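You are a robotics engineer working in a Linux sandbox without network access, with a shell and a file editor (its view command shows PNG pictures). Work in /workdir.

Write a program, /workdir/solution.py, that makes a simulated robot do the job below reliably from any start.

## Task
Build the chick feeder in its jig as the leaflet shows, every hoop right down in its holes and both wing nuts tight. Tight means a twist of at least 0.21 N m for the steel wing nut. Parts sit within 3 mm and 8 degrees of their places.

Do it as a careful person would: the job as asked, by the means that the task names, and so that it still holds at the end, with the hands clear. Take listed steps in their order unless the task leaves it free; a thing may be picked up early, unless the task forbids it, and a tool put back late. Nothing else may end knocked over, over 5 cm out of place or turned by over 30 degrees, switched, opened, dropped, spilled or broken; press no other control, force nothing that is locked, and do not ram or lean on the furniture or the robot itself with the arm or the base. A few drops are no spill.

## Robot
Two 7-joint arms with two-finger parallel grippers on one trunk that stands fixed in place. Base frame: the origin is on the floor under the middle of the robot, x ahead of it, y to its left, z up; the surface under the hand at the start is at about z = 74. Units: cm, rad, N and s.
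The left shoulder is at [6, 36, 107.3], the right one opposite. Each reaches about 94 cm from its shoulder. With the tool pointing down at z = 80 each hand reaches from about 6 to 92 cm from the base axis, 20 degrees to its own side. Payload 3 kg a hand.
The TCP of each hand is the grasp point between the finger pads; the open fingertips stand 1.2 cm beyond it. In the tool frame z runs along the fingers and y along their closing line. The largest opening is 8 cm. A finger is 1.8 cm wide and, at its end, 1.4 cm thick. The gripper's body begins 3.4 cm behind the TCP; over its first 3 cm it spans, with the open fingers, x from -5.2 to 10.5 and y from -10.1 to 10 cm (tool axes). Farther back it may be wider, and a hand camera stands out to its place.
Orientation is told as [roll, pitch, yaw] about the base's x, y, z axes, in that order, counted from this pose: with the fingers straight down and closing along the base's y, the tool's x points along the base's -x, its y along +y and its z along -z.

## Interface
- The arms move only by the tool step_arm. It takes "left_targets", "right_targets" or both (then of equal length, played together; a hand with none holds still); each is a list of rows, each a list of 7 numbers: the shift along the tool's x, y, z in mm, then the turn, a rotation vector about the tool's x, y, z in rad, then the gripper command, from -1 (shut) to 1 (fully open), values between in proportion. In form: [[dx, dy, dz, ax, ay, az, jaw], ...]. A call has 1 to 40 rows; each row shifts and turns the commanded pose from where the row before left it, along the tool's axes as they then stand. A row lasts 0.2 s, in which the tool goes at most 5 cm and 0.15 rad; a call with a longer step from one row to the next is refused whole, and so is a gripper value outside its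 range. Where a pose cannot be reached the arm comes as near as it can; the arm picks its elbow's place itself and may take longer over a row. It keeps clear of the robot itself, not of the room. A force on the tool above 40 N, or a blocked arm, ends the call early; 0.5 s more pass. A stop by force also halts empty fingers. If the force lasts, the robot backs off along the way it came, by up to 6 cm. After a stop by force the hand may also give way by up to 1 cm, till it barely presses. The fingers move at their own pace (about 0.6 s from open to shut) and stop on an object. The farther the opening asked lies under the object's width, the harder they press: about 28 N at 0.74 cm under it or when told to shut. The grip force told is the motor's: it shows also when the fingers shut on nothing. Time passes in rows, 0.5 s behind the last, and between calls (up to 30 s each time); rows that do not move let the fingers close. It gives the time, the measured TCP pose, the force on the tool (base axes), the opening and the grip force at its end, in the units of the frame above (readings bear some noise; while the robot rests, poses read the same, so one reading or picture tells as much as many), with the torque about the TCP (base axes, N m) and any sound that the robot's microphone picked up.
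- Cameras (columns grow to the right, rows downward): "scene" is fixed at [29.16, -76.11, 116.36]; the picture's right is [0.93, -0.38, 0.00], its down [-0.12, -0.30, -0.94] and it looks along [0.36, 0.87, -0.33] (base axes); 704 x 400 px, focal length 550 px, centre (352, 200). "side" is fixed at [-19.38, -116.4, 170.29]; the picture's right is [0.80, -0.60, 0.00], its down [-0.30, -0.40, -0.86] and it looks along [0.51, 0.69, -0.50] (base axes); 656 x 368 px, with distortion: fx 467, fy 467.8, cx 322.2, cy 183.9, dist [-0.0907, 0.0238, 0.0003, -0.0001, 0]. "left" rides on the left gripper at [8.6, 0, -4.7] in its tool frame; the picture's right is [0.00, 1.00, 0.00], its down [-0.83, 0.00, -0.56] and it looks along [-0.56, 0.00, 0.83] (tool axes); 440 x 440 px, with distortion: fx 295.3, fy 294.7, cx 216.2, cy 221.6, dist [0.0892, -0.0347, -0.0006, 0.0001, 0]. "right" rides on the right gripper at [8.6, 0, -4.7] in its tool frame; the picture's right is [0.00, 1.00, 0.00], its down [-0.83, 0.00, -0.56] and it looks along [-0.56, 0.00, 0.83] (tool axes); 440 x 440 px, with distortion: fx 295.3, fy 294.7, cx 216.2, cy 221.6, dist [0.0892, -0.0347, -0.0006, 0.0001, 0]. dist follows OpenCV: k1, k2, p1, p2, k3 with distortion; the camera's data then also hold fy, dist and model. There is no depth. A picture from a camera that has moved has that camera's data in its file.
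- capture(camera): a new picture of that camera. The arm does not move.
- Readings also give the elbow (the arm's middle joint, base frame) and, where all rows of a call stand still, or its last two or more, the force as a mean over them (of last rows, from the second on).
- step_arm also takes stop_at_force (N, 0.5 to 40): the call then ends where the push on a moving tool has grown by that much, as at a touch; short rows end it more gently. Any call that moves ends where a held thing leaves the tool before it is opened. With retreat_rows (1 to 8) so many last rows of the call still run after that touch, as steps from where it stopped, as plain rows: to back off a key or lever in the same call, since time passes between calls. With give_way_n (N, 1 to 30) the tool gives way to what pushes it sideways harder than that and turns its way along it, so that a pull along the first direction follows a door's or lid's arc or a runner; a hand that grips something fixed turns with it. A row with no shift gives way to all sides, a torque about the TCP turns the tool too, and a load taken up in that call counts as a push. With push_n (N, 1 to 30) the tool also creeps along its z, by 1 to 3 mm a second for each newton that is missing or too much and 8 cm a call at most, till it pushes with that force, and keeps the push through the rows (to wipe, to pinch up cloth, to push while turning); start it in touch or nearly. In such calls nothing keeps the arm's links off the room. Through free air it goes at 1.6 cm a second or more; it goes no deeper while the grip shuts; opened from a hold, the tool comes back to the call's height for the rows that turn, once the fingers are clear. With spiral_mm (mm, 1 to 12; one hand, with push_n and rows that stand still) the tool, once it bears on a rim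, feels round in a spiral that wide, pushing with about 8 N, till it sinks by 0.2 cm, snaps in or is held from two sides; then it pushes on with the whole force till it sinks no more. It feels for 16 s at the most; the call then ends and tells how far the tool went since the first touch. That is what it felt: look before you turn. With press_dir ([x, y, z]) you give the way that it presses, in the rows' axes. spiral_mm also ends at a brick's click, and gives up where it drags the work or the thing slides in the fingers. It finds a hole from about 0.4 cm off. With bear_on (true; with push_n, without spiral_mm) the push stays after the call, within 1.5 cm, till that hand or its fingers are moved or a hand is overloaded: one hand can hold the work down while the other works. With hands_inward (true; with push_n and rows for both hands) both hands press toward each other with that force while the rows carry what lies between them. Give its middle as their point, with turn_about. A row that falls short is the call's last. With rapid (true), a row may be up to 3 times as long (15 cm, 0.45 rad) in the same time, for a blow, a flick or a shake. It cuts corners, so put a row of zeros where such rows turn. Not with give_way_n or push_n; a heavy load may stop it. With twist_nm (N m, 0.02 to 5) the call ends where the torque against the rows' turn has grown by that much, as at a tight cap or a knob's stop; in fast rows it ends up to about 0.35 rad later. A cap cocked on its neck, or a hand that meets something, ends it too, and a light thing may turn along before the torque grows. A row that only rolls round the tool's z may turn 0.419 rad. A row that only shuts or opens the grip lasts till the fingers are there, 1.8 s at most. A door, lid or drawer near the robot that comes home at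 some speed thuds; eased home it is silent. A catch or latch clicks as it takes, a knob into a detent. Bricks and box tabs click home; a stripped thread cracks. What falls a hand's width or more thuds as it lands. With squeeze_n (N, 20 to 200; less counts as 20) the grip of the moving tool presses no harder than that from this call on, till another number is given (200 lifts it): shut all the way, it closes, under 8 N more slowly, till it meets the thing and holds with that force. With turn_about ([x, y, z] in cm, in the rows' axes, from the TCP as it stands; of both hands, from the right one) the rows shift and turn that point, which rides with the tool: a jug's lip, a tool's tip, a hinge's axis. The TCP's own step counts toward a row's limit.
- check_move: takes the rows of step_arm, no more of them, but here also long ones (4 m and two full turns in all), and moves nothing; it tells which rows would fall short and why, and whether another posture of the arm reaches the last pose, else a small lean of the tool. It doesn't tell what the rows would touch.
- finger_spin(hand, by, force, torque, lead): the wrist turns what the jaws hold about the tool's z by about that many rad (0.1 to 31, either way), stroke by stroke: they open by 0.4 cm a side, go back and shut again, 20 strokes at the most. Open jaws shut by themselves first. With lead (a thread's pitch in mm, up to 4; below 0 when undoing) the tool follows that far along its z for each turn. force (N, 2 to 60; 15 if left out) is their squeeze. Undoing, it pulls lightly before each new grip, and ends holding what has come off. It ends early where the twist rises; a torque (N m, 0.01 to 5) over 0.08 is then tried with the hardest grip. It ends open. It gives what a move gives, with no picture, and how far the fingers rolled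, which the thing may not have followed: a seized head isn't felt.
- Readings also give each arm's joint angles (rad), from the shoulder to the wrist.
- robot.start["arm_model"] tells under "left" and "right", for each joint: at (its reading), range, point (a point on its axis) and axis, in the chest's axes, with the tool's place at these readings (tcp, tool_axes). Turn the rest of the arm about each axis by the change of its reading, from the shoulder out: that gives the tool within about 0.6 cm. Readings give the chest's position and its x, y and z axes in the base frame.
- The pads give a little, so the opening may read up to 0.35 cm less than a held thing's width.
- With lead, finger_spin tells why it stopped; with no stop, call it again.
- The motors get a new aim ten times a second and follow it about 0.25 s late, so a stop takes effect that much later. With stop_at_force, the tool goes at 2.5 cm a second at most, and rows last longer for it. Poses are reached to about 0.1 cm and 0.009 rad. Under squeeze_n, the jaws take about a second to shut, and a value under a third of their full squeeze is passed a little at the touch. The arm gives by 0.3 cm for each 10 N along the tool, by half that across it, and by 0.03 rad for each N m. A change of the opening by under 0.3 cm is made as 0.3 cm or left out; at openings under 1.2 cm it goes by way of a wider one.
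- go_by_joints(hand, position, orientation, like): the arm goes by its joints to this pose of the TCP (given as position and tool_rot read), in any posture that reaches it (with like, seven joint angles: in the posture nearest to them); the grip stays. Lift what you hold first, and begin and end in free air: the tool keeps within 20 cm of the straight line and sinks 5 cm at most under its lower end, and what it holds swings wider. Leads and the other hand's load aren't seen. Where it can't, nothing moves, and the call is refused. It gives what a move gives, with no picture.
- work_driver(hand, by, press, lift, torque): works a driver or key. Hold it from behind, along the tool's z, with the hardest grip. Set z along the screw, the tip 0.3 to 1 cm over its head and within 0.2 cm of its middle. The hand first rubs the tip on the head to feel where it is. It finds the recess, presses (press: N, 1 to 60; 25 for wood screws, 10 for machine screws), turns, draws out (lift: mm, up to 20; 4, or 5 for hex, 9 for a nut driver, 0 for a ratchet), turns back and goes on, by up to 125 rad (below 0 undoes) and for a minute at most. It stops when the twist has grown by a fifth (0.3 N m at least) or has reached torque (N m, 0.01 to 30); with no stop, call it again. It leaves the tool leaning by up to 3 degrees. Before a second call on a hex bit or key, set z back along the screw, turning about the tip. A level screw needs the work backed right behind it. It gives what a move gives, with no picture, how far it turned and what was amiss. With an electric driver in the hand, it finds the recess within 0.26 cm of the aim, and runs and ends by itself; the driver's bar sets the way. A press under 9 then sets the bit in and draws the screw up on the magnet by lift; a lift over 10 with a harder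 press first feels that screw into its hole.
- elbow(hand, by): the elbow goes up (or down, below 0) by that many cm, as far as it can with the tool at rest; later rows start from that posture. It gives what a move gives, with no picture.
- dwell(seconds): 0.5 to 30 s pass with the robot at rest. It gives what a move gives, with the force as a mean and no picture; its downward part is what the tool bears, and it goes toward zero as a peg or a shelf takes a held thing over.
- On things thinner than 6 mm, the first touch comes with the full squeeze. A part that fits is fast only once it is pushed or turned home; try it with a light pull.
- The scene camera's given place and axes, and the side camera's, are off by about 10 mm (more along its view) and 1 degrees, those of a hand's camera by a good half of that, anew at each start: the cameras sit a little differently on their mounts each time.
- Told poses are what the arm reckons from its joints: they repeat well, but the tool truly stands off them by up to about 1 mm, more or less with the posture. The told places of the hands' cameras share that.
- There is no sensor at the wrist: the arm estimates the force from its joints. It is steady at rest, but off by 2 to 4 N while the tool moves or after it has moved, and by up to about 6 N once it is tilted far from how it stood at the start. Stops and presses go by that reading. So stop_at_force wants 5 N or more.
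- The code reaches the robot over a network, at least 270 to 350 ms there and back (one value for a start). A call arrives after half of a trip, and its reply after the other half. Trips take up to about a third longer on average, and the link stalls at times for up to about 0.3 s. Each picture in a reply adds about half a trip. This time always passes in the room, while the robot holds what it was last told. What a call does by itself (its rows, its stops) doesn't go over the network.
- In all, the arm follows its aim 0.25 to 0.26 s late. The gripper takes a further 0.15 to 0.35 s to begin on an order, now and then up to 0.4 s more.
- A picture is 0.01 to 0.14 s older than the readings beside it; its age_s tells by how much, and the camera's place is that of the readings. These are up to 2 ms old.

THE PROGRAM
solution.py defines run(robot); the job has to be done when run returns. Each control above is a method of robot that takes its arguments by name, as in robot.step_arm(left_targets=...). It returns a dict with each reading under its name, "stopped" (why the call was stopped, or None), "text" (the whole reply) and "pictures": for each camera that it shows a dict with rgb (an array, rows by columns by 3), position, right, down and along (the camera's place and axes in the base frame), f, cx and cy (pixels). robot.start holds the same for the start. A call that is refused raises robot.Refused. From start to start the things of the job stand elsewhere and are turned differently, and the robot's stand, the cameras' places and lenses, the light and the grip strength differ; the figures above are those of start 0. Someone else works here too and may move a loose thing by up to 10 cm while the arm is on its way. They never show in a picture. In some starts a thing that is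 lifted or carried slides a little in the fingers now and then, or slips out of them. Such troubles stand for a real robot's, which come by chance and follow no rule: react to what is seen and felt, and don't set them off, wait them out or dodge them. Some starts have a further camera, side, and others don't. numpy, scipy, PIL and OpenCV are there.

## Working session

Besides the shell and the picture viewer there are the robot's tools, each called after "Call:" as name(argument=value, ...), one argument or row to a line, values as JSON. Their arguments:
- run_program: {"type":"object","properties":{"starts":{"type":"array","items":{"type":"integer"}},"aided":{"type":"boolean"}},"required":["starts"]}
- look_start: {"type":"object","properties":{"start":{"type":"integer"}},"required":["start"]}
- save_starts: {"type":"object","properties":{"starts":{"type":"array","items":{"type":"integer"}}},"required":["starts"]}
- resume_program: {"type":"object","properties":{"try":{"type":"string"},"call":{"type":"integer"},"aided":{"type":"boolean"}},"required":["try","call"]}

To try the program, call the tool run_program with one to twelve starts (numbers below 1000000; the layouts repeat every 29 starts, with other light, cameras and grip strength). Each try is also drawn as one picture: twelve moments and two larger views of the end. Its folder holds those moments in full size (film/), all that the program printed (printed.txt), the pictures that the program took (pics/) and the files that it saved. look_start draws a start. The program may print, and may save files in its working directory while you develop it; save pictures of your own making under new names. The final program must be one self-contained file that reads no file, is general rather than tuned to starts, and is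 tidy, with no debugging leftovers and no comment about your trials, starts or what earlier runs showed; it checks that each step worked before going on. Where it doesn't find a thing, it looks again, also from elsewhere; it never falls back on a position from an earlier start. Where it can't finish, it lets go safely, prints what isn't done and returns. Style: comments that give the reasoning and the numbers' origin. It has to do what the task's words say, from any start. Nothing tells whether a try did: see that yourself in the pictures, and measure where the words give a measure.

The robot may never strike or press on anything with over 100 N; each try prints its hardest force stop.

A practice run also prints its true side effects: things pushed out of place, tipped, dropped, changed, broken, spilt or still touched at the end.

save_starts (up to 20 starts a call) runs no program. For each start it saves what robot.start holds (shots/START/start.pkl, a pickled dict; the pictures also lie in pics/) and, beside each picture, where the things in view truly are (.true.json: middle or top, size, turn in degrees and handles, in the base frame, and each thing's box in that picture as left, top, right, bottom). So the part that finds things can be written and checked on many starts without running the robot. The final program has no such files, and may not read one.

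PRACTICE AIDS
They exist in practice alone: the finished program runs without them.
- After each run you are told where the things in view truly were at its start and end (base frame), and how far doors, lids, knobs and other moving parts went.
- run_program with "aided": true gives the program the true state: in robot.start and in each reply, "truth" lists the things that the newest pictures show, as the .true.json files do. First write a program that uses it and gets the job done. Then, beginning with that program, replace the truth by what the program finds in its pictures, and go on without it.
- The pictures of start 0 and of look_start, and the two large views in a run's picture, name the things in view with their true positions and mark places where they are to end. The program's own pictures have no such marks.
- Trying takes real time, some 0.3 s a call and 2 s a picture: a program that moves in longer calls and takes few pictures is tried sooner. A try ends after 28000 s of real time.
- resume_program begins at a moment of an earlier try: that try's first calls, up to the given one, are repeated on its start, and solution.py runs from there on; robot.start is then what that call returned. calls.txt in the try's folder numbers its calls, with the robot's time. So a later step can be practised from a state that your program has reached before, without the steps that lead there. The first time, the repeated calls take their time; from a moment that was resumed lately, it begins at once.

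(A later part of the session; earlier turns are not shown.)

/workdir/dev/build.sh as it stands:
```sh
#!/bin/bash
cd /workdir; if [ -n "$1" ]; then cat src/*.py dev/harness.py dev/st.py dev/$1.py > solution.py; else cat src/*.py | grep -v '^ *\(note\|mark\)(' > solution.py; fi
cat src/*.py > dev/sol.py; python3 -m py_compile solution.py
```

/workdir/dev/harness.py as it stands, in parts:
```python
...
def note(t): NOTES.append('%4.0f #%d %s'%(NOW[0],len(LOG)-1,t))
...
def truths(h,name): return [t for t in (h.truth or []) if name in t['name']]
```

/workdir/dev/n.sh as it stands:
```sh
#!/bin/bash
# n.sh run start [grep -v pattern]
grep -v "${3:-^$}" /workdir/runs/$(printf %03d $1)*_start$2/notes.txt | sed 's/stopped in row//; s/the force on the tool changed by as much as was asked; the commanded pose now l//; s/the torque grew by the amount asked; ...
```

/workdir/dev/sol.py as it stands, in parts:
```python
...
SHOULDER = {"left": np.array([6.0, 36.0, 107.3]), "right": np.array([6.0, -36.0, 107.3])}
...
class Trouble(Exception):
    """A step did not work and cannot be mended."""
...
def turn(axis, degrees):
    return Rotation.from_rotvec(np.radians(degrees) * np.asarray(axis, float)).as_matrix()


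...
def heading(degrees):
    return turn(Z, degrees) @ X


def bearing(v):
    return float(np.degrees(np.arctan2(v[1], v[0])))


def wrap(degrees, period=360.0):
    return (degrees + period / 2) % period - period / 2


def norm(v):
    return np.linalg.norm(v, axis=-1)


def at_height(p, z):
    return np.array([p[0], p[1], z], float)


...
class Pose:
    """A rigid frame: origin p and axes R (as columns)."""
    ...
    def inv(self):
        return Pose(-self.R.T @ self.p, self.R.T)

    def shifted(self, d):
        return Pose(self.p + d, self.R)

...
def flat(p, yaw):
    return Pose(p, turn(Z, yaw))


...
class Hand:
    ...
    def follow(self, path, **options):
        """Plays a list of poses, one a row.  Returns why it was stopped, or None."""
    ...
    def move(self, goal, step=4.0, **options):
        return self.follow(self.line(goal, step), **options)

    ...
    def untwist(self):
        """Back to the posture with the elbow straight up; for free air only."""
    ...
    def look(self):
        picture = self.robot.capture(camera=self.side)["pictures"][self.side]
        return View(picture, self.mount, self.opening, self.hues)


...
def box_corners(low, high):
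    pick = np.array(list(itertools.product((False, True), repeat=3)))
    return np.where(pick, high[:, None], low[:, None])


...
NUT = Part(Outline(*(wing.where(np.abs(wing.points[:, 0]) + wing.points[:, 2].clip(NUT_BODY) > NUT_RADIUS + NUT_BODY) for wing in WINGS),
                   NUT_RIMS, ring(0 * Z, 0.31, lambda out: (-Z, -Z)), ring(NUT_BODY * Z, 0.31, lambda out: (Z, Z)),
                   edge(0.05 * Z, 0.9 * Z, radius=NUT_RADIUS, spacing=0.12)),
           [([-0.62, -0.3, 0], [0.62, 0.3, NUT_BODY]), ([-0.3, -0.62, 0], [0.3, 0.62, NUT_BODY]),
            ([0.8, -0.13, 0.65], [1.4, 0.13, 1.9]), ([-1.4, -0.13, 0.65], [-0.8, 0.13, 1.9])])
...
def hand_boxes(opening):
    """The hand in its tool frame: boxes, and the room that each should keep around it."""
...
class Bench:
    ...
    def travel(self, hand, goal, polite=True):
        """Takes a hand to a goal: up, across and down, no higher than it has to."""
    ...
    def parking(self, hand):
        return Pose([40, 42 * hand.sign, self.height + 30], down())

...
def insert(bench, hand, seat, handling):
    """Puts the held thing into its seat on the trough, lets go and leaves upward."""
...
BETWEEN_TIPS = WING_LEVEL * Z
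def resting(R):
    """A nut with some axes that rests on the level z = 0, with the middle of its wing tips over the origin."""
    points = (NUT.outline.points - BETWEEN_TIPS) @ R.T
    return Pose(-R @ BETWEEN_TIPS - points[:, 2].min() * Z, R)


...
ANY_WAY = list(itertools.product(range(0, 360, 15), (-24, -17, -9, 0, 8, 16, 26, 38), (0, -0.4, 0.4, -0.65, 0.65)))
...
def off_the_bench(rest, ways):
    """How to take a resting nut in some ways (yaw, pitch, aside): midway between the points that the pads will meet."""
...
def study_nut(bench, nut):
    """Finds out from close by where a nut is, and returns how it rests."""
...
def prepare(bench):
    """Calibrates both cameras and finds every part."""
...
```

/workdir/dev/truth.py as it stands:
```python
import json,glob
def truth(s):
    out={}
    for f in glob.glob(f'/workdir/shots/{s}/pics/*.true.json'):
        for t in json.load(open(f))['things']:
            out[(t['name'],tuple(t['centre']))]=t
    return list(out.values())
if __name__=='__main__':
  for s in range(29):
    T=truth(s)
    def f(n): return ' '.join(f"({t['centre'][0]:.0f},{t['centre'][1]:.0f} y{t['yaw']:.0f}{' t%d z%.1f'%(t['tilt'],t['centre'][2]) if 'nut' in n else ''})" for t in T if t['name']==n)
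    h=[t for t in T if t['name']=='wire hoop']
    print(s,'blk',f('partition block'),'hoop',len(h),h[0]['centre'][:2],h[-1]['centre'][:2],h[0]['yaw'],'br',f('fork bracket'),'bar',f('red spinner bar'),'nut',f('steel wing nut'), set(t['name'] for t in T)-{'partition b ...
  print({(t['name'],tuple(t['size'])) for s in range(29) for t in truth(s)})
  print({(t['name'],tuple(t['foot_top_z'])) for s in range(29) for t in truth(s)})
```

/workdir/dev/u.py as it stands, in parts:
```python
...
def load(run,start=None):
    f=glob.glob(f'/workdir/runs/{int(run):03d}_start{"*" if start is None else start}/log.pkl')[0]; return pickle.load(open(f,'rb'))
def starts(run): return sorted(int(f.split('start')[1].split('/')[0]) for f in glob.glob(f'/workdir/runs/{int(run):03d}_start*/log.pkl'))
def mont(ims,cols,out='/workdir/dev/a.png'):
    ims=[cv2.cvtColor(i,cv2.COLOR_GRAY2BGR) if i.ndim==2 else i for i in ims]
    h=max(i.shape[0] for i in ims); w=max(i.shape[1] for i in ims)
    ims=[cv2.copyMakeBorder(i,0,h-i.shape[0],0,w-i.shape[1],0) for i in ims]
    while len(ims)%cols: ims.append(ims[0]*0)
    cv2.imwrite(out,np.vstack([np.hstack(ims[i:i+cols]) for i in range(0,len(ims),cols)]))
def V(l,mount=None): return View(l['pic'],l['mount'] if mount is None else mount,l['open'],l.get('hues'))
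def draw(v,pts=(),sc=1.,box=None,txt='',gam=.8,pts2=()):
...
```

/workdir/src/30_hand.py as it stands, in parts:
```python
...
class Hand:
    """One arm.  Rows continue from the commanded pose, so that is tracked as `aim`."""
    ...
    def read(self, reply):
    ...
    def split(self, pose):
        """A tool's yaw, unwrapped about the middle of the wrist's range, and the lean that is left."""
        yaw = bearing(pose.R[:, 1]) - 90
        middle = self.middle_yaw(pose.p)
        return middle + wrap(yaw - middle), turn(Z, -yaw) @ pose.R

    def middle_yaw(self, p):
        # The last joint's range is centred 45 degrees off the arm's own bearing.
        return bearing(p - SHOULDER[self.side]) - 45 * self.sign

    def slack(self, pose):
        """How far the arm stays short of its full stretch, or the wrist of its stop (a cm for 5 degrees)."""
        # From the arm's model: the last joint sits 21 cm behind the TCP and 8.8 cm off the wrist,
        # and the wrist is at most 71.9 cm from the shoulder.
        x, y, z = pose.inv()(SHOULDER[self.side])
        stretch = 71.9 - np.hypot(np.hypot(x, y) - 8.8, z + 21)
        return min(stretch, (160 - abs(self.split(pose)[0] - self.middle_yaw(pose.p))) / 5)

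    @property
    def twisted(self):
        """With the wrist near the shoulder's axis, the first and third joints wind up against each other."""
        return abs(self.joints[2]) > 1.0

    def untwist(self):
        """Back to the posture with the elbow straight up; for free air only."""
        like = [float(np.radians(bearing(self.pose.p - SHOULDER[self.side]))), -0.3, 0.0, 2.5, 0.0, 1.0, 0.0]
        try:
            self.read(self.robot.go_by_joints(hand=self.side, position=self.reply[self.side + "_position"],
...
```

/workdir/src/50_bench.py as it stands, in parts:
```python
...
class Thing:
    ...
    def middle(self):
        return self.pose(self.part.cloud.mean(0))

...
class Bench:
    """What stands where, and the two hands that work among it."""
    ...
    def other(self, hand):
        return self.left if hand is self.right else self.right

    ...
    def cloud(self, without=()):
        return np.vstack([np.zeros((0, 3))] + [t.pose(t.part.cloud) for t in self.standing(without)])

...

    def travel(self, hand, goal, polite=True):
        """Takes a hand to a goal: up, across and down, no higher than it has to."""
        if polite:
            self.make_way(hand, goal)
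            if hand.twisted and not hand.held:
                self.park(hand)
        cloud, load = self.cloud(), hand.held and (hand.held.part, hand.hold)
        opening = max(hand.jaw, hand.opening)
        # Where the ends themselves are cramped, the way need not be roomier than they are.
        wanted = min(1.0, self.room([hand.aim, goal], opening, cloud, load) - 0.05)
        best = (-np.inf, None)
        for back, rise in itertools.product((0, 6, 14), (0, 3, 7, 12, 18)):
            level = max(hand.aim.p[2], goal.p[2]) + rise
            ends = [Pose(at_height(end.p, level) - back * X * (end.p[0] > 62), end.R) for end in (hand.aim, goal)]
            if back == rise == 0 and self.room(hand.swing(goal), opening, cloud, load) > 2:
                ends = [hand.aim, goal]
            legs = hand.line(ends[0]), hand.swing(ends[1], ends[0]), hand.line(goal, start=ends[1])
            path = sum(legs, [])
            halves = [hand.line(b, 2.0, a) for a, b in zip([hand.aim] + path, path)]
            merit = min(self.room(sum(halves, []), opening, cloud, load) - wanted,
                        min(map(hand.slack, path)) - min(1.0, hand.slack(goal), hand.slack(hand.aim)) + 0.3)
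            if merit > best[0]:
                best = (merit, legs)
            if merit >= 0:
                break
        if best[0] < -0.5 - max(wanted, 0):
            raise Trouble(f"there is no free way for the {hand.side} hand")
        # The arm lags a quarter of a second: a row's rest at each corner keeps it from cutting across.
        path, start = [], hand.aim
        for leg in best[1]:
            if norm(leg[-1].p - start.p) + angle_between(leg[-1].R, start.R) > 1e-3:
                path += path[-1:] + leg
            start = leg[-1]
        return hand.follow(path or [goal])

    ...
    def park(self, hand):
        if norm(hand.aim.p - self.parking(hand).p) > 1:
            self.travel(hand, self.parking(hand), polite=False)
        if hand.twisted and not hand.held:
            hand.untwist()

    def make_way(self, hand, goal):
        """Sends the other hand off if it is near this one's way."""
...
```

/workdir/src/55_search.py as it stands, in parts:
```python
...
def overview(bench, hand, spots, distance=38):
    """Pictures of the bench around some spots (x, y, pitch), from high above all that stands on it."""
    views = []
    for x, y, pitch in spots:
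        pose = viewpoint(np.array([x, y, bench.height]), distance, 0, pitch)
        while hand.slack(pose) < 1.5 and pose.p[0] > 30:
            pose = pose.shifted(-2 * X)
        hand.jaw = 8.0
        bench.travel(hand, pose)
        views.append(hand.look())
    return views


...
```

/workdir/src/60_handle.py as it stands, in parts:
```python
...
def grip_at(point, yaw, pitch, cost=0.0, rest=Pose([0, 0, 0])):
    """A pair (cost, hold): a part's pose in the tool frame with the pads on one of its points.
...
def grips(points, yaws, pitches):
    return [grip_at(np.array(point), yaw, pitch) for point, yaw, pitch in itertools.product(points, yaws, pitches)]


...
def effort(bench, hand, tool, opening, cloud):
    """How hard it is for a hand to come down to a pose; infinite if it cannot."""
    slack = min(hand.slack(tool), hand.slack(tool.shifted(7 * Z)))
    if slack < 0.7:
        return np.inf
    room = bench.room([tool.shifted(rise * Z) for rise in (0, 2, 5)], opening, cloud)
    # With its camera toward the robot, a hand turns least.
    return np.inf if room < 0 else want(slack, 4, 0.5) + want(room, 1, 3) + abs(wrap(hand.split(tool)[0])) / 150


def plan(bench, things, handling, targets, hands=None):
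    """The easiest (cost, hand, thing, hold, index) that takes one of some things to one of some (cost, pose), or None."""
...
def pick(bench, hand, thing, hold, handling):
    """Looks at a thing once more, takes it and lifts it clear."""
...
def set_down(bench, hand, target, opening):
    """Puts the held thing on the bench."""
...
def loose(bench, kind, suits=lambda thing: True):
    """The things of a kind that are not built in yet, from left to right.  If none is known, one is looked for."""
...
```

```bash
cd /workdir && W=170 dev/n.sh 22 1 'stroke\|trough \|study' | tail -n +20 ; echo; W=170 dev/n.sh 22 5 'stroke\|trough \|study\|wings\|bracket' | tail -n +18 | head -70
```

```text
  99 #26 plan nut move right 6.8 turn 0 to [ 38. -15.  75.] 180 pitch 0 yaw -10
 129 #28 refit nut 0.80 48 moved [ 0.05 -0.02 -0.  ] 0.9
 134 #29 refit nut 0.80 48 moved [ 0. -0.  0.] 0.1
 136 #29 STOP  4 (right hand):  [ 67.7  -11.48  75.24] F[ 0.1 -1.   2. ]
 136 #29 ground -0.06 [ 0.1 -1.   2. ]
 138 #29 grip 1.73
 157 #31   right [ 38.1 -13.8  74.5] [-0.    0.89 -0.45]
 157 #31 plan nut move left 3.6 turn 27 to [ 39. -14.  75.] -90 pitch 0 yaw -102
 168 #33 refit nut 0.88 117 moved [-0.03  0.07  0.03] 0.6
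 174 #34 refit nut 0.89 100 moved [0.01 0.01 0.02] 0.4
 176 #34 STOP  4 (left hand): i [ 38.18 -13.38  75.21] F[ 0.4 -0.5  0.5]
 176 #34 ground -0.12 [ 0.4 -0.5  0.5]
 178 #34 grip 3.0
 197 #36   left [ 37.9 -14.   74.6] [ 0.    0.89 -0.45]
 197 #36 plan nut move right 2.7 turn 27 to [ 38. -13.  75.] 0 pitch 0 yaw -1
 208 #38 refit nut 0.89 117 moved [ 0.04 -0.02 -0.03] 0.9
 213 #39 refit nut 0.84 96 moved [ 0.01  0.   -0.01] 0.6
 215 #39 STOP  2 (right hand):  [ 37.61 -13.98  75.25] F[ 0.3 -0.5  2.3]
 215 #39 ground -0.03 [ 0.3 -0.5  2.3]
 217 #39 grip 3.0
 238 #41   right [ 38.  -14.   74.5] [-0.    0.89 -0.45]
 238 #41 plan nut move right 3.3 turn 27 to [ 38. -13.  75.] -0 pitch 0 yaw 91
 249 #43 refit nut 0.89 117 moved [ 0.    0.02 -0.03] 0.9
 255 #44 refit nut 0.89 96 moved [-0.    0.01 -0.01] 0.8
 257 #44 STOP  3 (right hand):  [ 38.03 -14.34  75.26] F[ 0.3 -0.1  0.8]
 257 #44 ground -0.01 [ 0.3 -0.1  0.8]
 258 #44 grip 3.0
 277 #46   right [ 38.  -14.   74.5] [ 0.    0.89 -0.45]
 277 #46 plan nut move right 3.3 turn 27 to [ 38. -13.  75.] 0 pitch 0 yaw 89
 283 #48 refit nut 0.88 117 moved [ 0.04 -0.   -0.01] 0.6
 288 #49 refit nut 0.89 97 moved [-0.02  0.03 -0.04] 1.5
 290 #49 STOP  3 (right hand):  [ 38.08 -14.42  75.24] F[0.  0.3 3.2]
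 290 #49 ground -0.05 [0.  0.3 3.2]
 292 #49 grip 3.0
 310 #51   right [ 38.  -14.   74.5] [ 0.    0.89 -0.45]
 310 #51 plan nut move right 3.3 turn 27 to [ 38. -13.  75.] 0 pitch 0 yaw 90
 316 #53 refit nut 0.89 117 moved [ 0.02 -0.01 -0.02] 0.8
 321 #54 refit nut 0.89 97 moved [-0.01  0.01 -0.02] 2.4
 323 #54 STOP  4 (right hand):  [ 38.01 -14.32  75.29] F[-0.5  0.4  0.3]
 323 #54 ground 0.01 [-0.5  0.4  0.3]
 324 #54 grip 3.0
 343 #56   right [ 38.  -14.   74.5] [ 0.    0.89 -0.45]
 343 #56 plan nut move right 3.3 turn 27 to [ 38. -13.  75.] 0 pitch 0 yaw 90
 350 #58 refit nut 0.87 117 moved [ 0.04 -0.01 -0.01] 0.5
 355 #59 refit nut 0.90 96 moved [-0.01  0.03 -0.05] 1.4
 357 #59 STOP  3 (right hand):  [ 38.06 -14.35  75.25] F[0.  0.  2.3]
 357 #59 ground -0.04 [0.  0.  2.3]
 359 #59 grip 3.0
 377 #61   right [ 38.1 -14.   74.5] [-0.    0.89 -0.45]
 377 #61 plan nut move right 3.3 turn 27 to [ 38. -13.  75.] -0 pitch 0 yaw 90
 384 #63 refit nut 0.87 117 moved [ 0.    0.01 -0.02] 0.5
 389 #64 refit nut 0.88 96 moved [ 0.01  0.01 -0.02] 0.3
 391 #64 STOP  3 (right hand):  [ 38.06 -14.41  75.25] F[-1.  -0.9  4.3]
 391 #64 ground -0.03 [-1.  -0.9  4.3]
 393 #64 grip 3.0
 412 #66   right [ 71.4 -22.1  74.6] [0.02 1.   0.  ]
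 412 #66 plan nut move right 5.2 turn 0 to [ 38. -29.  75.] 180 pitch 8 yaw 194
 434 #68 refit nut 0.93 90 moved [ 0.04 -0.01  0.  ] 1.0
 439 #69 refit nut 0.93 89 moved [-0.01 -0.02 -0.01] 0.4
 441 #69 STOP  4 (right hand):  [ 71.43 -22.09  75.4 ] F[-1.9 -0.2  1.1]
 441 #69 ground -0.02 [-1.9 -0.2  1.1]
 443 #69 grip 1.84
 465 #71   right [ 38.3 -28.2  74.6] [0.31 0.95 0.  ]
 465 #71 plan nut move right 6.9 turn 73 to [ 38. -28.  74.] 107 pitch 46 yaw 91
 481 #73 refit nut 0.93 108 moved [-0.02 -0.05 -0.01] 0.9
 486 #74 refit nut 0.89 90 moved [ 0.02 -0.   -0.01] 0.6
 488 #74 STOP  4 (right hand):  [ 38.29 -27.61  75.51] F[-0.5  1.  -0.3]
 488 #74 ground -0.06 [-0.5  1.  -0.3]
 490 #74 grip 0.0
 493 #74 MISHAP the nut was not between the jaws
 506 #78   right [ 39.7 -30.7  74.6] [0.31 0.95 0.  ]
 506 #78 plan nut move right 6.9 turn 73 to [ 38. -28.  74.] 108 pitch 46 yaw 72
 518 #80 refit nut 0.93 107 moved [-0.03 -0.07 -0.  ] 1.3
 523 #81 refit nut 0.85 91 moved [ 0.02  0.   -0.01] 1.4
 526 #81 STOP  4 (right hand):  [ 39.96 -30.14  75.51] F[-1.8  0.1 -1.1]
 526 #81 ground -0.07 [-1.8  0.1 -1.1]
 528 #81 grip 1.24
 530 #81 MISHAP the nut was not between the jaws
 544 #85   right [ 38.  -33.9  74.6] [0.32 0.95 0.  ]
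 544 #85 plan nut move right 10.5 turn 73 to [ 38. -35.  74.] 108 pitch 46 yaw -105
 561 #87 refit nut 0.96 108 moved [ 0.01  0.06 -0.01] 0.8
 566 #88 refit nut 0.89 91 moved [-0.    0.01 -0.01] 0.5
 568 #88 STOP  4 (right hand):  [ 37.77 -34.54  75.52] F[ 1.6 -3.7  2.8]
 568 #88 ground -0.06 [ 1.6 -3.7  2.8]
 570 #88 grip 2.92
 605 #90   right [ 37.5 -35.   74.9] [0. 0. 1.]
 605 #90 plan bracket right 1.5 [ 63.6 -48.2  74. ] pitch 0 yaw -97
 622 #92 refit bracket 0.94 329 moved [ 0.07  0.04 -0.06] 0.3
 628 #93 refit bracket 0.84 301 moved [ 0.01 -0.03 -0.05] 0.2
 630 #93 grip 0.16
 637 #94 hold bracket 0.91 [-0.   -0.08 -0.08] [-0.7 -0.1  0.2]
 639 #95 hold bracket 0.92 [0.01 0.01 0.  ] [ 0.2 -0.1  0.2]
 645 #95 probe [0. 0. 0.] False 0.41 F [-0.3 -0.7  0.9]
 648 #95 home False -0.19 F [-0.5 -0.6  2.5]
 653 #95 plan bracket right 0.8 [ 51.4 -39.8  74. ] pitch 0 yaw 5
 662 #97 refit bracket 0.96 298 moved [ 0.06 -0.01 -0.06] 0.1
 668 #98 refit bracket 0.94 207 moved [ 0.02 -0.01 -0.05] 0.3
 670 #98 grip 0.19
 674 #99 hold bracket 0.92 [ 0.02  0.09 -0.05] [0.4 0.1 0.2]
 676 #100 hold bracket 0.94 [ 0.01 -0.01 -0.  ] [ 0.2 -0.   0. ]
 681 #100 probe [0. 0. 0.] False 0.37 F [ 0.5 -0.4  0.5]
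 684 #100 home False -0.13 F [-0.1 -1.7  2.9]
 697 #102   right [ 37.5 -35.   74.9] [0. 0. 1.]
 709 #104 refit nut 0.78 117 moved [ 0.07  0.06 -0.02] 0.7
 714 #105 refit nut 0.86 94 moved [-0.  0.  0.] 0.2
 716 #105 grip 2.97
 720 #106 hold nut 0.91 [0.01 0.   0.02] [-0.  -0.1  0.1]
 724 #106 STOP  14 (left hand): the held thing left the tool; the commanded pose is now the measured one [58.77  4.95 79.85] F[-0.8 -0.4  2.4]
 724 #106 MISHAP the nut slipped out of the jaws
 751 #110   left [56.4  8.5 74.6] [-0.    0.89 -0.45]
 751 #110 MISHAP the nut is not where it seemed to be
 809 #124   left [60.2 17.3 74.9] [0. 0. 1.]
 809 #124 MISHAP the nut is not where it seemed to be
 906 #153   left [94.9 10.1 74.6] [-0.  1.  0.]
 906 #153 MISHAP the nut is not where it seemed to be
 916 #155   left None None
 916 #155 MISHAP the nut is not where it seemed to be
 921 #157   left None None
 921 #157 MISHAP the nut is not where it seemed to be
 927 #159   left None None
 927 #159 MISHAP the nut is not where it seemed to be
 934 #162   left [90.7 11.9 74.6] [0.35 0.94 0.  ]
 934 #162 MISHAP the nut is not where it seemed to be

  98 #26 plan nut move right 4.3 turn 0 to [37. 21. 75.] 90 pitch 0 yaw 135
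 121 #28 refit nut 0.93 107 moved [ 0.01 -0.05 -0.  ] 1.1
 128 #29 refit nut 0.90 72 moved [-0.   -0.   -0.01] 0.3
 130 #29 STOP  4 (right hand):  [ 72.47 -16.07  75.33] F[-0.3  0.8  1.5]
 130 #29 ground -0.11 [-0.3  0.8  1.5]
 132 #29 grip 2.98
 154 #31   right [37.8 21.3 74.7] [-0.3   0.95  0.  ]
 154 #31 plan nut move left 6.3 turn 73 to [38. 21. 74.] 73 pitch 46 yaw -1
 171 #33 refit nut 0.92 94 moved [-0.04  0.   -0.01] 3.9
 176 #34 refit nut 0.79 85 moved [-0.01 -0.01 -0.01] 0.3
 179 #34 STOP  4 (left hand): i [38.4  21.29 75.48] F[2.5 1.4 2.5]
 179 #34 ground -0.24 [2.5 1.4 2.5]
 180 #34 grip 2.85
 191 #34 STOP  7 (left hand): i [37.39 20.96 76.04] F[-1.3  1.4  0.8]
 210 #36   left [37.5 21.  74.9] [0. 0. 1.]
 218 #38   right [ 71.6 -22.7  74.7] [-0.01  1.    0.  ]
 218 #38 plan nut move right 3.7 turn 0 to [ 38. -34.  75.] 0 pitch 0 yaw -70
 234 #40 refit nut 0.86 87 moved [-0.02  0.07 -0.01] 1.9
 241 #41 refit nut 0.89 64 moved [ 0.01 -0.01 -0.01] 0.3
 243 #41 STOP  4 (right hand):  [ 71.58 -22.63  75.31] F[ 1.6 -0.5  0.4]
 243 #41 ground -0.13 [ 1.6 -0.5  0.4]
 245 #41 grip 1.82
 264 #43   right [ 38.2 -34.7  74.7] [-0.3   0.95  0.  ]
 264 #43 plan nut move right 7.0 turn 73 to [ 38. -35.  74.] 73 pitch 46 yaw -92
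 274 #45 refit nut 0.89 94 moved [ 0.03  0.02 -0.  ] 2.2
 279 #46 refit nut 0.80 86 moved [ 0.01 -0.01 -0.  ] 1.7
 281 #46 STOP  4 (right hand):  [ 38.24 -35.29  75.56] F[2.3 0.3 2. ]
 281 #46 ground -0.16 [2.3 0.3 2. ]
 283 #46 grip 2.85
 315 #48   right [ 40.9 -35.   74.7] [-0.    0.89 -0.45]
 315 #48 MISHAP the nut is not where it seemed to be
 329 #52   right [ 33.  -42.6  75. ] [0. 0. 1.]
 347 #55 grip 0.16
 366 #59 probe [0. 0. 0.] False 0.51 F [ 1.2 -0.2 -0.2]
 368 #59 STOP  5 (right hand):  [59.04  5.48 87.66] F[ 1.  -0.2 -0.1]
 368 #59 home True 1.15 F [ 1.  -0.2 -0.1]
 378 #61 probe [0. 0. 0.] False 0.45 F [ 0.5 -0.2 -0.2]
 381 #61 STOP  9 (right hand):  [59.02  5.5  87.66] F[ 0.1 -0.7  0.9]
 381 #61 home True 0.63 F [ 0.1 -0.7  0.9]
 388 #62 probe [0.09 0.   0.  ] False 0.47 F [ 0.4 -0.5 -0.8]
 391 #62 STOP  11 (right hand): the force on the tool changed by as much as was asked; the commanded pose now  [59.    5.51 87.61] F[ 0.9 -0.6  0.5]
 391 #62 home True 0.23 F [ 0.9 -0.6  0.5]
 410 #65 grip 0.13
 421 #67 probe [0. 0. 0.] False 0.48 F [ 0.8 -0.4  0.7]
 424 #67 home False -0.14 F [0.  0.1 4.1]
 437 #69   left [37.5 21.  74.9] [0. 0. 1.]
 445 #71 refit nut 0.85 118 moved [-0.04  0.   -0.11] 0.9
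 447 #71 MISHAP the nut could not be reached without touching something
 468 #75   left [37.5 21.  74.9] [0. 0. 1.]
 476 #77 refit nut 0.83 114 moved [-0.12 -0.04 -0.09] 1.1
 478 #77 MISHAP the nut could not be reached without touching something
 498 #81   left [37.5 21.  74.9] [0. 0. 1.]
 506 #83 refit nut 0.85 118 moved [-0.07 -0.   -0.09] 1.4
 508 #83 MISHAP the nut could not be reached without touching something
 527 #87   left [37.5 20.9 74.9] [0. 0. 1.]
 535 #89 refit nut 0.85 118 moved [-0.09  0.   -0.08] 1.3
 538 #89 MISHAP the nut could not be reached without touching something
 558 #93   left [37.6 20.9 74.9] [0. 0. 1.]
 565 #95 refit nut 0.85 118 moved [-0.12  0.03 -0.09] 0.7
 568 #95 MISHAP the nut could not be reached without touching something
 589 #99   left [37.5 21.  74.9] [0. 0. 1.]
 596 #101 refit nut 0.86 118 moved [-0.02  0.01 -0.1 ] 0.7
 599 #101 MISHAP the nut could not be reached without touching something
 618 #105   left [37.5 20.9 74.9] [0. 0. 1.]
 625 #107 refit nut 0.86 118 moved [-0.08  0.01 -0.09] 1.3
 628 #107 MISHAP the nut could not be reached without touching something
 642 #111   left [37.6 21.  74.9] [0. 0. 1.]
 658 #113 refit nut 0.82 117 moved [-0.12 -0.07 -0.07] 1.3
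 664 #114 refit nut 0.84 88 moved [ 0.03 -0.   -0.02] 0.1
 666 #114 grip 2.94
```

```bash
cd /workdir && cat > dev/t.py <<'E'
from u import *
L=load(22,1)
for i in (105,106,107,108,109,110,111,112,123,124,125):
    l=L[i]; print(i,l['t'],l['tag'],l['side'],l['p'],[(t['name'][:9],t['centre'],t['tilt']) for t in l['truth'] or [] if 'nut' in t['name'] or 'brack' in t['name']])
mont([draw(V(L[i]),txt=str(i)) for i in (106,107,108,109,110,123)],3)
L=load(22,5)
for i in (70,71,113,114): l=L[i]; print(i,l['t'],l['side'],l['p'],l['aim'][0],l['q'],np.round(l['R'][:,2],2))
E
python3 dev/t.py; grep -n " 44[3-8]\.[0-9]" runs/022_start5/calls.txt | cut -c1-250
```

```text
105 713.8 pick left [ 37.35 -35.    75.68] [('fork brac', [59.0, -27.3, 81.7], 0), ('fork brac', [59.0, 3.4, 81.7], 0), ('steel win', [38.0, -14.1, 74.6], 117), ('steel win', [37.4, -35.0, 75.0], 0)]
106 719.9 measure_hold left [ 37.37 -34.99  85.11] [('fork brac', [59.0, -27.3, 81.7], 0), ('fork brac', [59.0, 3.4, 81.7], 0), ('steel win', [38.0, -14.1, 74.6], 117), ('steel win', [37.4, -35.0, 84.4], 1)]
107 738.5 overview left [59.51 -2.15 99.57] [('fork brac', [59.1, -27.2, 81.7], 0), ('fork brac', [59.5, 12.7, 76.7], 102), ('steel win', [38.0, -14.1, 74.6], 117), ('steel win', [57.6, 2.6, 76.1], 117)]
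108 741.4 overview left [52.57 11.67 98.79] [('fork brac', [59.1, -27.2, 81.7], 0), ('fork brac', [59.5, 12.7, 76.7], 102), ('steel win', [38.0, -14.1, 74.6], 117), ('steel win', [57.6, 2.6, 76.1], 117)]
109 745.4 close_looks left [55.98  9.76 82.29] [('fork brac', [59.1, -27.2, 81.7], 0), ('fork brac', [59.5, 12.7, 76.7], 102), ('steel win', [38.0, -14.1, 74.6], 117), ('steel win', [57.6, 2.6, 76.1], 117)]
110 750.7 close_looks left [57.97 11.84 81.9 ] [('fork brac', [59.1, -27.2, 81.7], 0), ('fork brac', [59.5, 12.7, 76.7], 102), ('steel win', [38.0, -14.1, 74.6], 117), ('steel win', [57.6, 2.6, 76.1], 117)]
111 755.0 overview left [56.42  3.35 99.63] [('fork brac', [59.1, -27.2, 81.7], 0), ('fork brac', [59.5, 12.7, 76.7], 102), ('steel win', [38.0, -14.1, 74.6], 117), ('steel win', [57.6, 2.6, 76.1], 117)]
112 757.9 overview left [49.34 17.24 98.85] [('fork brac', [59.1, -27.2, 81.7], 0), ('fork brac', [59.5, 12.7, 76.7], 102), ('steel win', [38.0, -14.1, 74.6], 117), ('steel win', [57.6, 2.6, 76.1], 117)]
123 805.1 close_looks left [61.51 18.76 82.24] [('fork brac', [59.1, -27.2, 81.7], 0), ('fork brac', [59.5, 12.7, 76.7], 102), ('steel win', [38.0, -14.1, 74.6], 117), ('steel win', [57.6, 2.6, 76.1], 117)]
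124 808.8 close_looks left [60.84 18.04 82.21] [('fork brac', [59.1, -27.2, 81.7], 0), ('fork brac', [59.5, 12.7, 76.7], 102), ('steel win', [38.0, -14.1, 74.6], 117), ('steel win', [57.6, 2.6, 76.1], 117)]
125 813.6 overview left [61.56 11.77 99.54] [('fork brac', [59.1, -27.2, 81.7], 0), ('fork brac', [59.5, 12.7, 76.7], 102), ('steel win', [38.0, -14.1, 74.6], 117), ('steel win', [57.6, 2.6, 76.1], 117)]
70 441.8 left [35.91 15.22 82.37] [35.886 15.198 82.38 ] [ 0.253  0.3    0.641  2.92   0.838 -0.571 -0.241] [ 0.41 -0.11 -0.91]
71 444.6 left [36.91 18.99 80.42] [36.91 18.99 80.42] [ 1.11   0.346 -0.499  3.011  0.016 -0.572  0.4  ] [ 0.4  -0.1  -0.91]
113 658.5 left [37.42 20.94 79.36] [37.444 20.976 79.376] [-1.11  -0.71   2.042  2.751  2.347  0.407 -1.459] [ 0.41 -0.11 -0.91]
114 663.8 left [37.39 20.91 75.73] [37.357 20.924 75.734] [-1.173 -0.853  2.155  2.712  2.452  0.513 -1.475] [ 0.4  -0.12 -0.91]
227:227 444.6 s step_arm
228:228 444.9 s capture
229:229 446.1 s step_arm
230:230 447.3 s step_arm
231:231 448.7 s step_arm
```

View /workdir/dev/a.png

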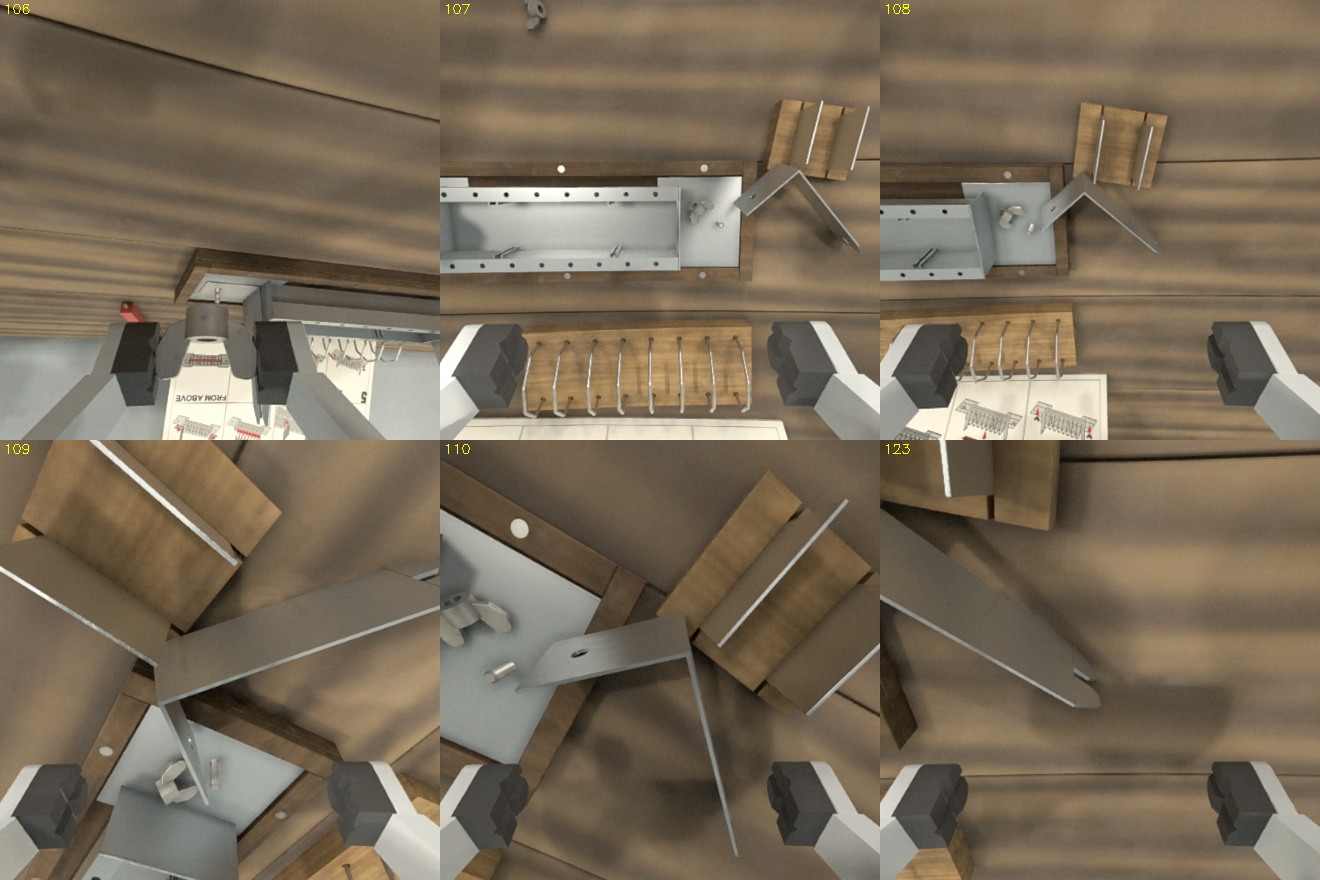

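```bash
cd /workdir && cat > dev/t.py <<'E'
from u import *
S=pickle.load(open('shots/0/start.pkl','rb'))
M=S['arm_model']['left']
print({k:v for k,v in M.items() if k!='joints'} if isinstance(M,dict) else type(M))
for j in M['joints']: print(j)
print([j['range'] for j in S['arm_model']['right']['joints']])
print([k for k in S])
E
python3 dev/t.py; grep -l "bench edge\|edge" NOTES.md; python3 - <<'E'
import sys; sys.path.insert(0,'/workdir/dev')
from u import *
for s in range(29):
    T=truth(s); print(s,[(np.round(t['centre'][:2]).astype(int).tolist(),int(t['yaw']),t['tilt']) for t in T if 'nut' in t['name']],end=' | ' if s%2==0 else '\n')
E
```

```text
{'at': [-0.04171, -0.12776, 0.01588, 2.39459, 0.00262, 0.87458, -0.02723], 'range': [[-2.86234, 2.86234], [-1.72788, 1.72788], [-2.86234, 2.86234], [0.10472, 3.03687], [-2.86234, 2.86234], [-0.57596, 3.12414], [-3.64774, 2.07694]], 'point': [[6.0, 36.0, 0.0], [6.0, 36.0, 0.0], [1.98, 35.83, 31.34], [10.16, 36.04, 32.39], [44.9, 36.98, 14.1], [44.9, 36.98, 14.1], [53.7, 37.22, 3.4]], 'axis': [[0.0, 0.0, -1.0], [-0.0416, 0.9991, 0.0], [0.1273, 0.0053, -0.9918], [-0.0259, 0.9997, 0.002], [-0.7671, -0.0212, 0.6412], [-0.0276, 0.9996, 0.0], [-0.0001, 0.0, 1.0]], 'slides': [False, False, False, False, False, False, False], 'tcp': [53.7, 37.22, -6.6], 'tool_axes': [[-1.0, -0.0004, -0.0001], [-0.0004, 1.0, 0.0], [0.0001, 0.0, -1.0]]}
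0 [([72, -2], -84, 0), ([72, -14], 79, 90)] | 1 [([67, -12], 170, 90), ([71, -22], 14, 90)]
2 [([68, -8], -33, 90), ([72, -16], -129, 0)] | 3 [([72, -19], 57, 90), ([82, -27], -88, 90)]
4 [([71, 2], 131, 90), ([70, -22], 61, 90)] | 5 [([72, -23], -70, 90), ([73, -16], -134, 90)]
6 [([70, -15], -74, 0), ([73, -24], -96, 90)] | 7 [([71, -12], 103, 90), ([79, -9], 148, 90)]
8 [([73, 0], -117, 90), ([78, -27], 47, 90)] | 9 [([72, -16], 60, 90), ([72, -27], -145, 90)]
10 [([78, -6], 26, 90), ([76, -14], -70, 90)] | 11 [([72, -14], 77, 90), ([71, -36], 93, 90)]
12 [([68, -19], -102, 90), ([73, -18], -98, 90)] | 13 [([70, -12], -112, 90), ([62, -26], 178, 90)]
14 [([83, -1], 174, 90), ([72, -14], 97, 90)] | 15 [([69, 3], -76, 90), ([70, -13], 11, 90)]
16 [([68, -16], 38, 90), ([70, -21], 101, 90)] | 17 [([75, -15], -77, 90), ([70, -32], 132, 90)]
18 [([67, -10], -78, 90), ([72, -4], -75, 0)] | 19 [([68, -6], 16, 90), ([72, -15], -121, 90)]
20 [([73, -17], -76, 90), ([72, -5], -100, 90)] | 21 [([72, -17], -60, 90), ([74, -28], 98, 90)]
22 [([68, -23], -123, 90), ([75, -27], -20, 90)] | 23 [([69, -25], 74, 90), ([74, -20], -78, 90)]
24 [([74, -14], 66, 90), ([70, -25], -116, 90)] | 25 [([75, -16], -84, 90), ([65, -32], -82, 90)]
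26 [([69, 0], -95, 90), ([71, -9], -163, 90)] | 27 [([78, -25], -37, 90), ([74, -30], 166, 90)]
28 [([79, -5], 7, 90), ([78, -16], -151, 90)] | Traceback (most recent call last):
  File "/workdir/dev/t.py", line 5, in <module>
    for j in M['joints']: print(j)
             ~^^^^^^^^^^
KeyError: 'joints'
```

```bash
cd /workdir
python3 - <<'E'
import re
p='/workdir/src/30_hand.py'; s=open(p).read()
old=s[s.index('    def slack(self, pose):'):s.index('    @property\n    def twisted')]
new='''    def slack(self, pose):
        """How far the arm stays short of its full stretch or fold, and the wrist of its stops (a cm for 5 degrees)."""
        # From the arm's model: the wrist lies 21 cm behind the TCP and 8.8 cm off the tool's axis, 21.3 to
        # 71.9 cm from the shoulder; the upper arm spans 32.7 cm, the forearm 39.3 cm with its axis 12 degrees
        # lower; and the hand can point 33 degrees above that axis.
        shoulder = SHOULDER[self.side]
        inward = pose.inv()(shoulder) * [1, 1, 0]
        wrist = pose(8.8 * inward / norm(inward) - 21 * Z) - shoulder
        span, out = norm(wrist), heading(bearing(pose.p - shoulder))
        bend = np.arccos(np.clip((span ** 2 + 39.3 ** 2 - 32.7 ** 2) / (2 * 39.3 * span), -1, 1))
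        raised = np.degrees(np.arctan2(pose.R[:, 2] @ out, -pose.R[2, 2]) - np.arctan2(wrist @ out, -wrist[2]) + bend) + 12
        return min(71.9 - span, span - 21.3, (33 - raised) / 5, (160 - abs(self.split(pose)[0] - self.middle_yaw(pose.p))) / 5)

'''
s=s.replace(old,new); open(p,'w').write(s)
E
dev/build.sh e11; cat > dev/t.py <<'E'
from u import *
import collections
# slack's q6 estimate against the logged joints, and slack of the poses that were used
rows=[]
for run in (17,22):
  for s in starts(run):
    for l in load(run,s):
        h=Hand.__new__(Hand); h.side=l['side']; h.sign=1 if h.side=='left' else -1
        rows.append((l['tag'],h.slack(Pose(l['p'],l['R'])),l['q'][3],l['q'][5],l['q'][2],l['q'][4],s,l['p']))
for tag in set(r[0] for r in rows):
    R=sorted([r for r in rows if r[0]==tag],key=lambda r:r[1]); print(tag,len(R),sum(r[1]<2 for r in R),[tuple(np.round(r[1:6],1).tolist()) for r in R[:3]])
print([tuple(np.round(r[1:6],1).tolist()) for r in rows if (r[3]<-.45 or r[2]>2.98) and r[1]>1][:10])
E
python3 dev/t.py
```

```text
pick 455 38 [(-4.5, 3.0, 0.6, 1.5, 2.1), (-4.5, 2.9, 0.4, 1.5, 2.1), (-4.5, 3.0, 0.5, 1.5, 2.1)]
calibrate 168 16 [(-0.1, 0.5, 1.6, 0.4, -0.2), (-0.1, 0.5, 1.6, 0.4, -0.2), (-0.0, 0.6, 1.6, 0.4, -0.2)]
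close_looks 111 22 [(-1.4, 2.9, 1.0, 1.6, 1.5), (-1.4, 2.9, 1.0, 1.6, 1.5), (-1.4, 3.0, 0.3, 0.9, 0.8)]
measure_hold 239 0 [(2.7, 1.0, 1.2, 0.3, -0.3), (2.7, 1.0, 1.2, 0.3, -0.3), (3.7, 1.1, 1.2, 0.5, -1.0)]
wings 46 0 [(9.5, 2.1, 1.3, 1.9, 1.7), (9.6, 2.1, 1.3, 1.9, 1.7), (9.6, 2.1, 1.3, 1.9, 1.7)]
main 24 0 [(9.7, 2.7, 1.0, 0.2, 0.1), (9.7, 2.7, 1.0, 0.2, 0.1), (9.8, 2.7, 1.0, 0.1, 0.1)]
find_trough 12 0 [(12.8, 1.7, 1.4, 0.2, 0.1), (12.8, 1.7, 1.4, 0.0, 0.1), (12.9, 1.7, 1.4, 0.2, 0.1)]
overview 274 57 [(-0.8, 3.0, 1.6, 0.9, 0.8), (-0.6, 3.0, 1.6, 0.9, 0.8), (-0.6, 3.0, 1.6, 0.9, 0.8)]
[(3.1, 2.7, -0.6, -0.6, -1.3)]
```

```bash
cd /workdir && python3 - <<'E'
def sub(p,a,b):
    s=open(p).read(); assert a in s,(p,a); open(p,'w').write(s.replace(a,b,1))
sub('src/55_search.py','''        while hand.slack(pose) < 1.5 and pose.p[0] > 30:
            pose = pose.shifted(-2 * X)
''','''        while hand.slack(pose) < 1.5 and abs(pose.p[0] - 50) > 2:
            pose = pose.shifted(2 * np.sign(50 - pose.p[0]) * X)
''')
sub('src/60_handle.py','''    if slack < 0.7:
        return np.inf
''','''    if slack < 0.7 or norm((tool(-14 * Z) - bench.parking(bench.other(hand)).p)[:2]) < 30:
        return np.inf
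''')
s=open('src/50_bench.py').read()
a=s.index('    def travel('); b=s.index('        cloud, load = self.cloud()')
s=s[:a]+'''    def travel(self, hand, goal, polite=True):
        """Takes a hand to a goal.  If the arm gets stuck, it rises, takes its usual posture and tries once more."""
        if polite:
            self.make_way(hand, goal)
            if hand.twisted and not hand.held:
                self.park(hand)
        stopped = hand.follow(self.route(hand, goal))
        if stopped:
            note(f"STUCK {hand.side} {stopped[:30]} at {hand.pose.p} for {goal.p} {hand.joints} {hand.reply['text'][-300:]}")
            hand.move(Pose(at_height(hand.aim.p, max(hand.aim.p[2], self.height + 28)), hand.aim.R))
            hand.untwist()
            stopped = hand.follow(self.route(hand, goal))
        if stopped:
            raise Trouble(f"the {hand.side} arm is stuck: {stopped}")

    def route(self, hand, goal):
        """Poses on a free way to a goal: up, across and down, no higher than it has to."""
'''+s[b:]
s=s.replace("        return hand.follow(path or [goal])","        return path or [goal]")
open('src/50_bench.py','w').write(s)
E
cat > dev/e14.py <<'E'
def state(B,h):
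    h.look(); n=min(truths(h,'nut'),key=lambda t:norm(np.array(t['centre'])-NUT0[0].middle),default=None)
    return n and (n['tilt'],np.round(n['centre'],1).tolist())
NUT0=[None]
def main(robot):
    B=Bench(robot); prepare(B); h=B.right
    nut=NUT0[0]=loose(B,'nut')[-1]
    k0=int(norm(nut.middle)*100)
    def shift(rest,ways,angle,theta=None,hands=[h],next_step=None):
        handling,release=off_the_bench(rest,ways),resting(turn(X,-angle)@rest.R)
        drop=0
        if theta:
            tool=release@handling.grips[0][1].inv()
            low,high,need=hand_boxes(4.2); drop=max(0,(need+0.02-tool(box_corners(low,high))[...,2].min(1)).max())
        targets=[(abs(wrap(yaw+90))/60,flat([x,y,B.height+drop],yaw)@release) for x,y in ((48,-22),(48,-30),(44,-12),(52,-38)) for yaw in (-90,-60,-120) if norm(B.cloud([nut])[:,:2]-[x,y]).min()>6]
        choice=plan(B,[nut],handling,targets,[h])
        if not choice: return None
        cost,mover,_,hold,index=choice
        pick(B,mover,nut,hold,handling); w=mover.opening
        set_down(B,mover,targets[index][1],4.2)
        return w,round(drop,2),targets[index][1].p
    n=0
    while h.reply['time_s']<1500:
        try:
            rest=study_nut(B,nut); tilt=np.degrees(np.arccos(np.clip(rest.R[2,2],-1,1))); spin=np.degrees(np.arcsin(rest.R[2,0]))
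            note(f"STATE tilt {tilt:.0f} roll {spin:.0f} at {np.round(nut.pose(BETWEEN_TIPS),1)}")
            n+=1; k=n//2+k0
            if tilt<45:
                r=shift(rest,[(-90,0,0)],0) if 0 else None
                # lay it down
                handling=off_the_bench(rest,[(90,-25,0),(-90,-25,0)][:1]); ang=[74,80,86][k%3]
                handling=off_the_bench(rest,[(-90,-25,0)]); handling.grips=[grip_at(np.array([0,0,1.45]),-90,-25,0,rest),]
                release=resting(turn(X,ang)@rest.R); tool=release@handling.grips[0][1].inv()
                low,high,need=hand_boxes(4.2); drop=max(0,(need+0.02-tool(box_corners(low,high))[...,2].min(1)).max())
                targets=[(0,flat([x,y,B.height+drop],yaw)@release) for x,y in ((48,-22),(48,-30),(44,-12),(52,-38)) for yaw in (90,60,120) if norm(B.cloud([nut])[:,:2]-[x,y]).min()>6]
                flip=Thing('nut',NUT,nut.pose@flat([0,0,0],180))
                c=plan(B,[nut],handling,targets,[h]); p0=nut.pose; nut.pose=flip.pose; c2=plan(B,[nut],handling,targets,[h])
                if c and (not c2 or c[0]<c2[0]): nut.pose=p0
                else: c=c2
                if not c: note(f'TRY move {shift(rest,ANY_WAY,0)}'); continue
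                pick(B,h,nut,c[3],handling); set_down(B,h,targets[c[4]][1],4.2); note(f"TRY lay {ang} drop {drop:.1f}")
            else:
                al,th=([(25,56),(25,60),(25,64),(20,64)][k%4] if tilt>100 else [(0,56),(0,60),(8,56),(0,64),(8,52),(-6,64)][k%6])
                r=shift(rest,[(90,-al,0)],al+th,th)
                if r is None: note(f'TRY move {shift(rest,ANY_WAY,0)}')
                else: note(f"TRY up {al} {th} residual {tilt-al-th:.0f} {r}")
        except Mishap as m:
            note(f"MISHAP {m}"); nut.pose=flat(at_height(nut.middle,B.height),0); h.look()
            t=truths(h,'nut')
            if not t: overview(B,h,[(*nut.middle[:2],20)]); t=truths(h,'nut')
            t=min(t,key=lambda t:norm(np.array(t['centre'])-nut.middle)); nut.pose=flat(at_height(t['centre'],B.height),0)
        except Trouble as e: print('TROUBLE',e); break
E
dev/build.sh e14
```

```text
(no output)
```

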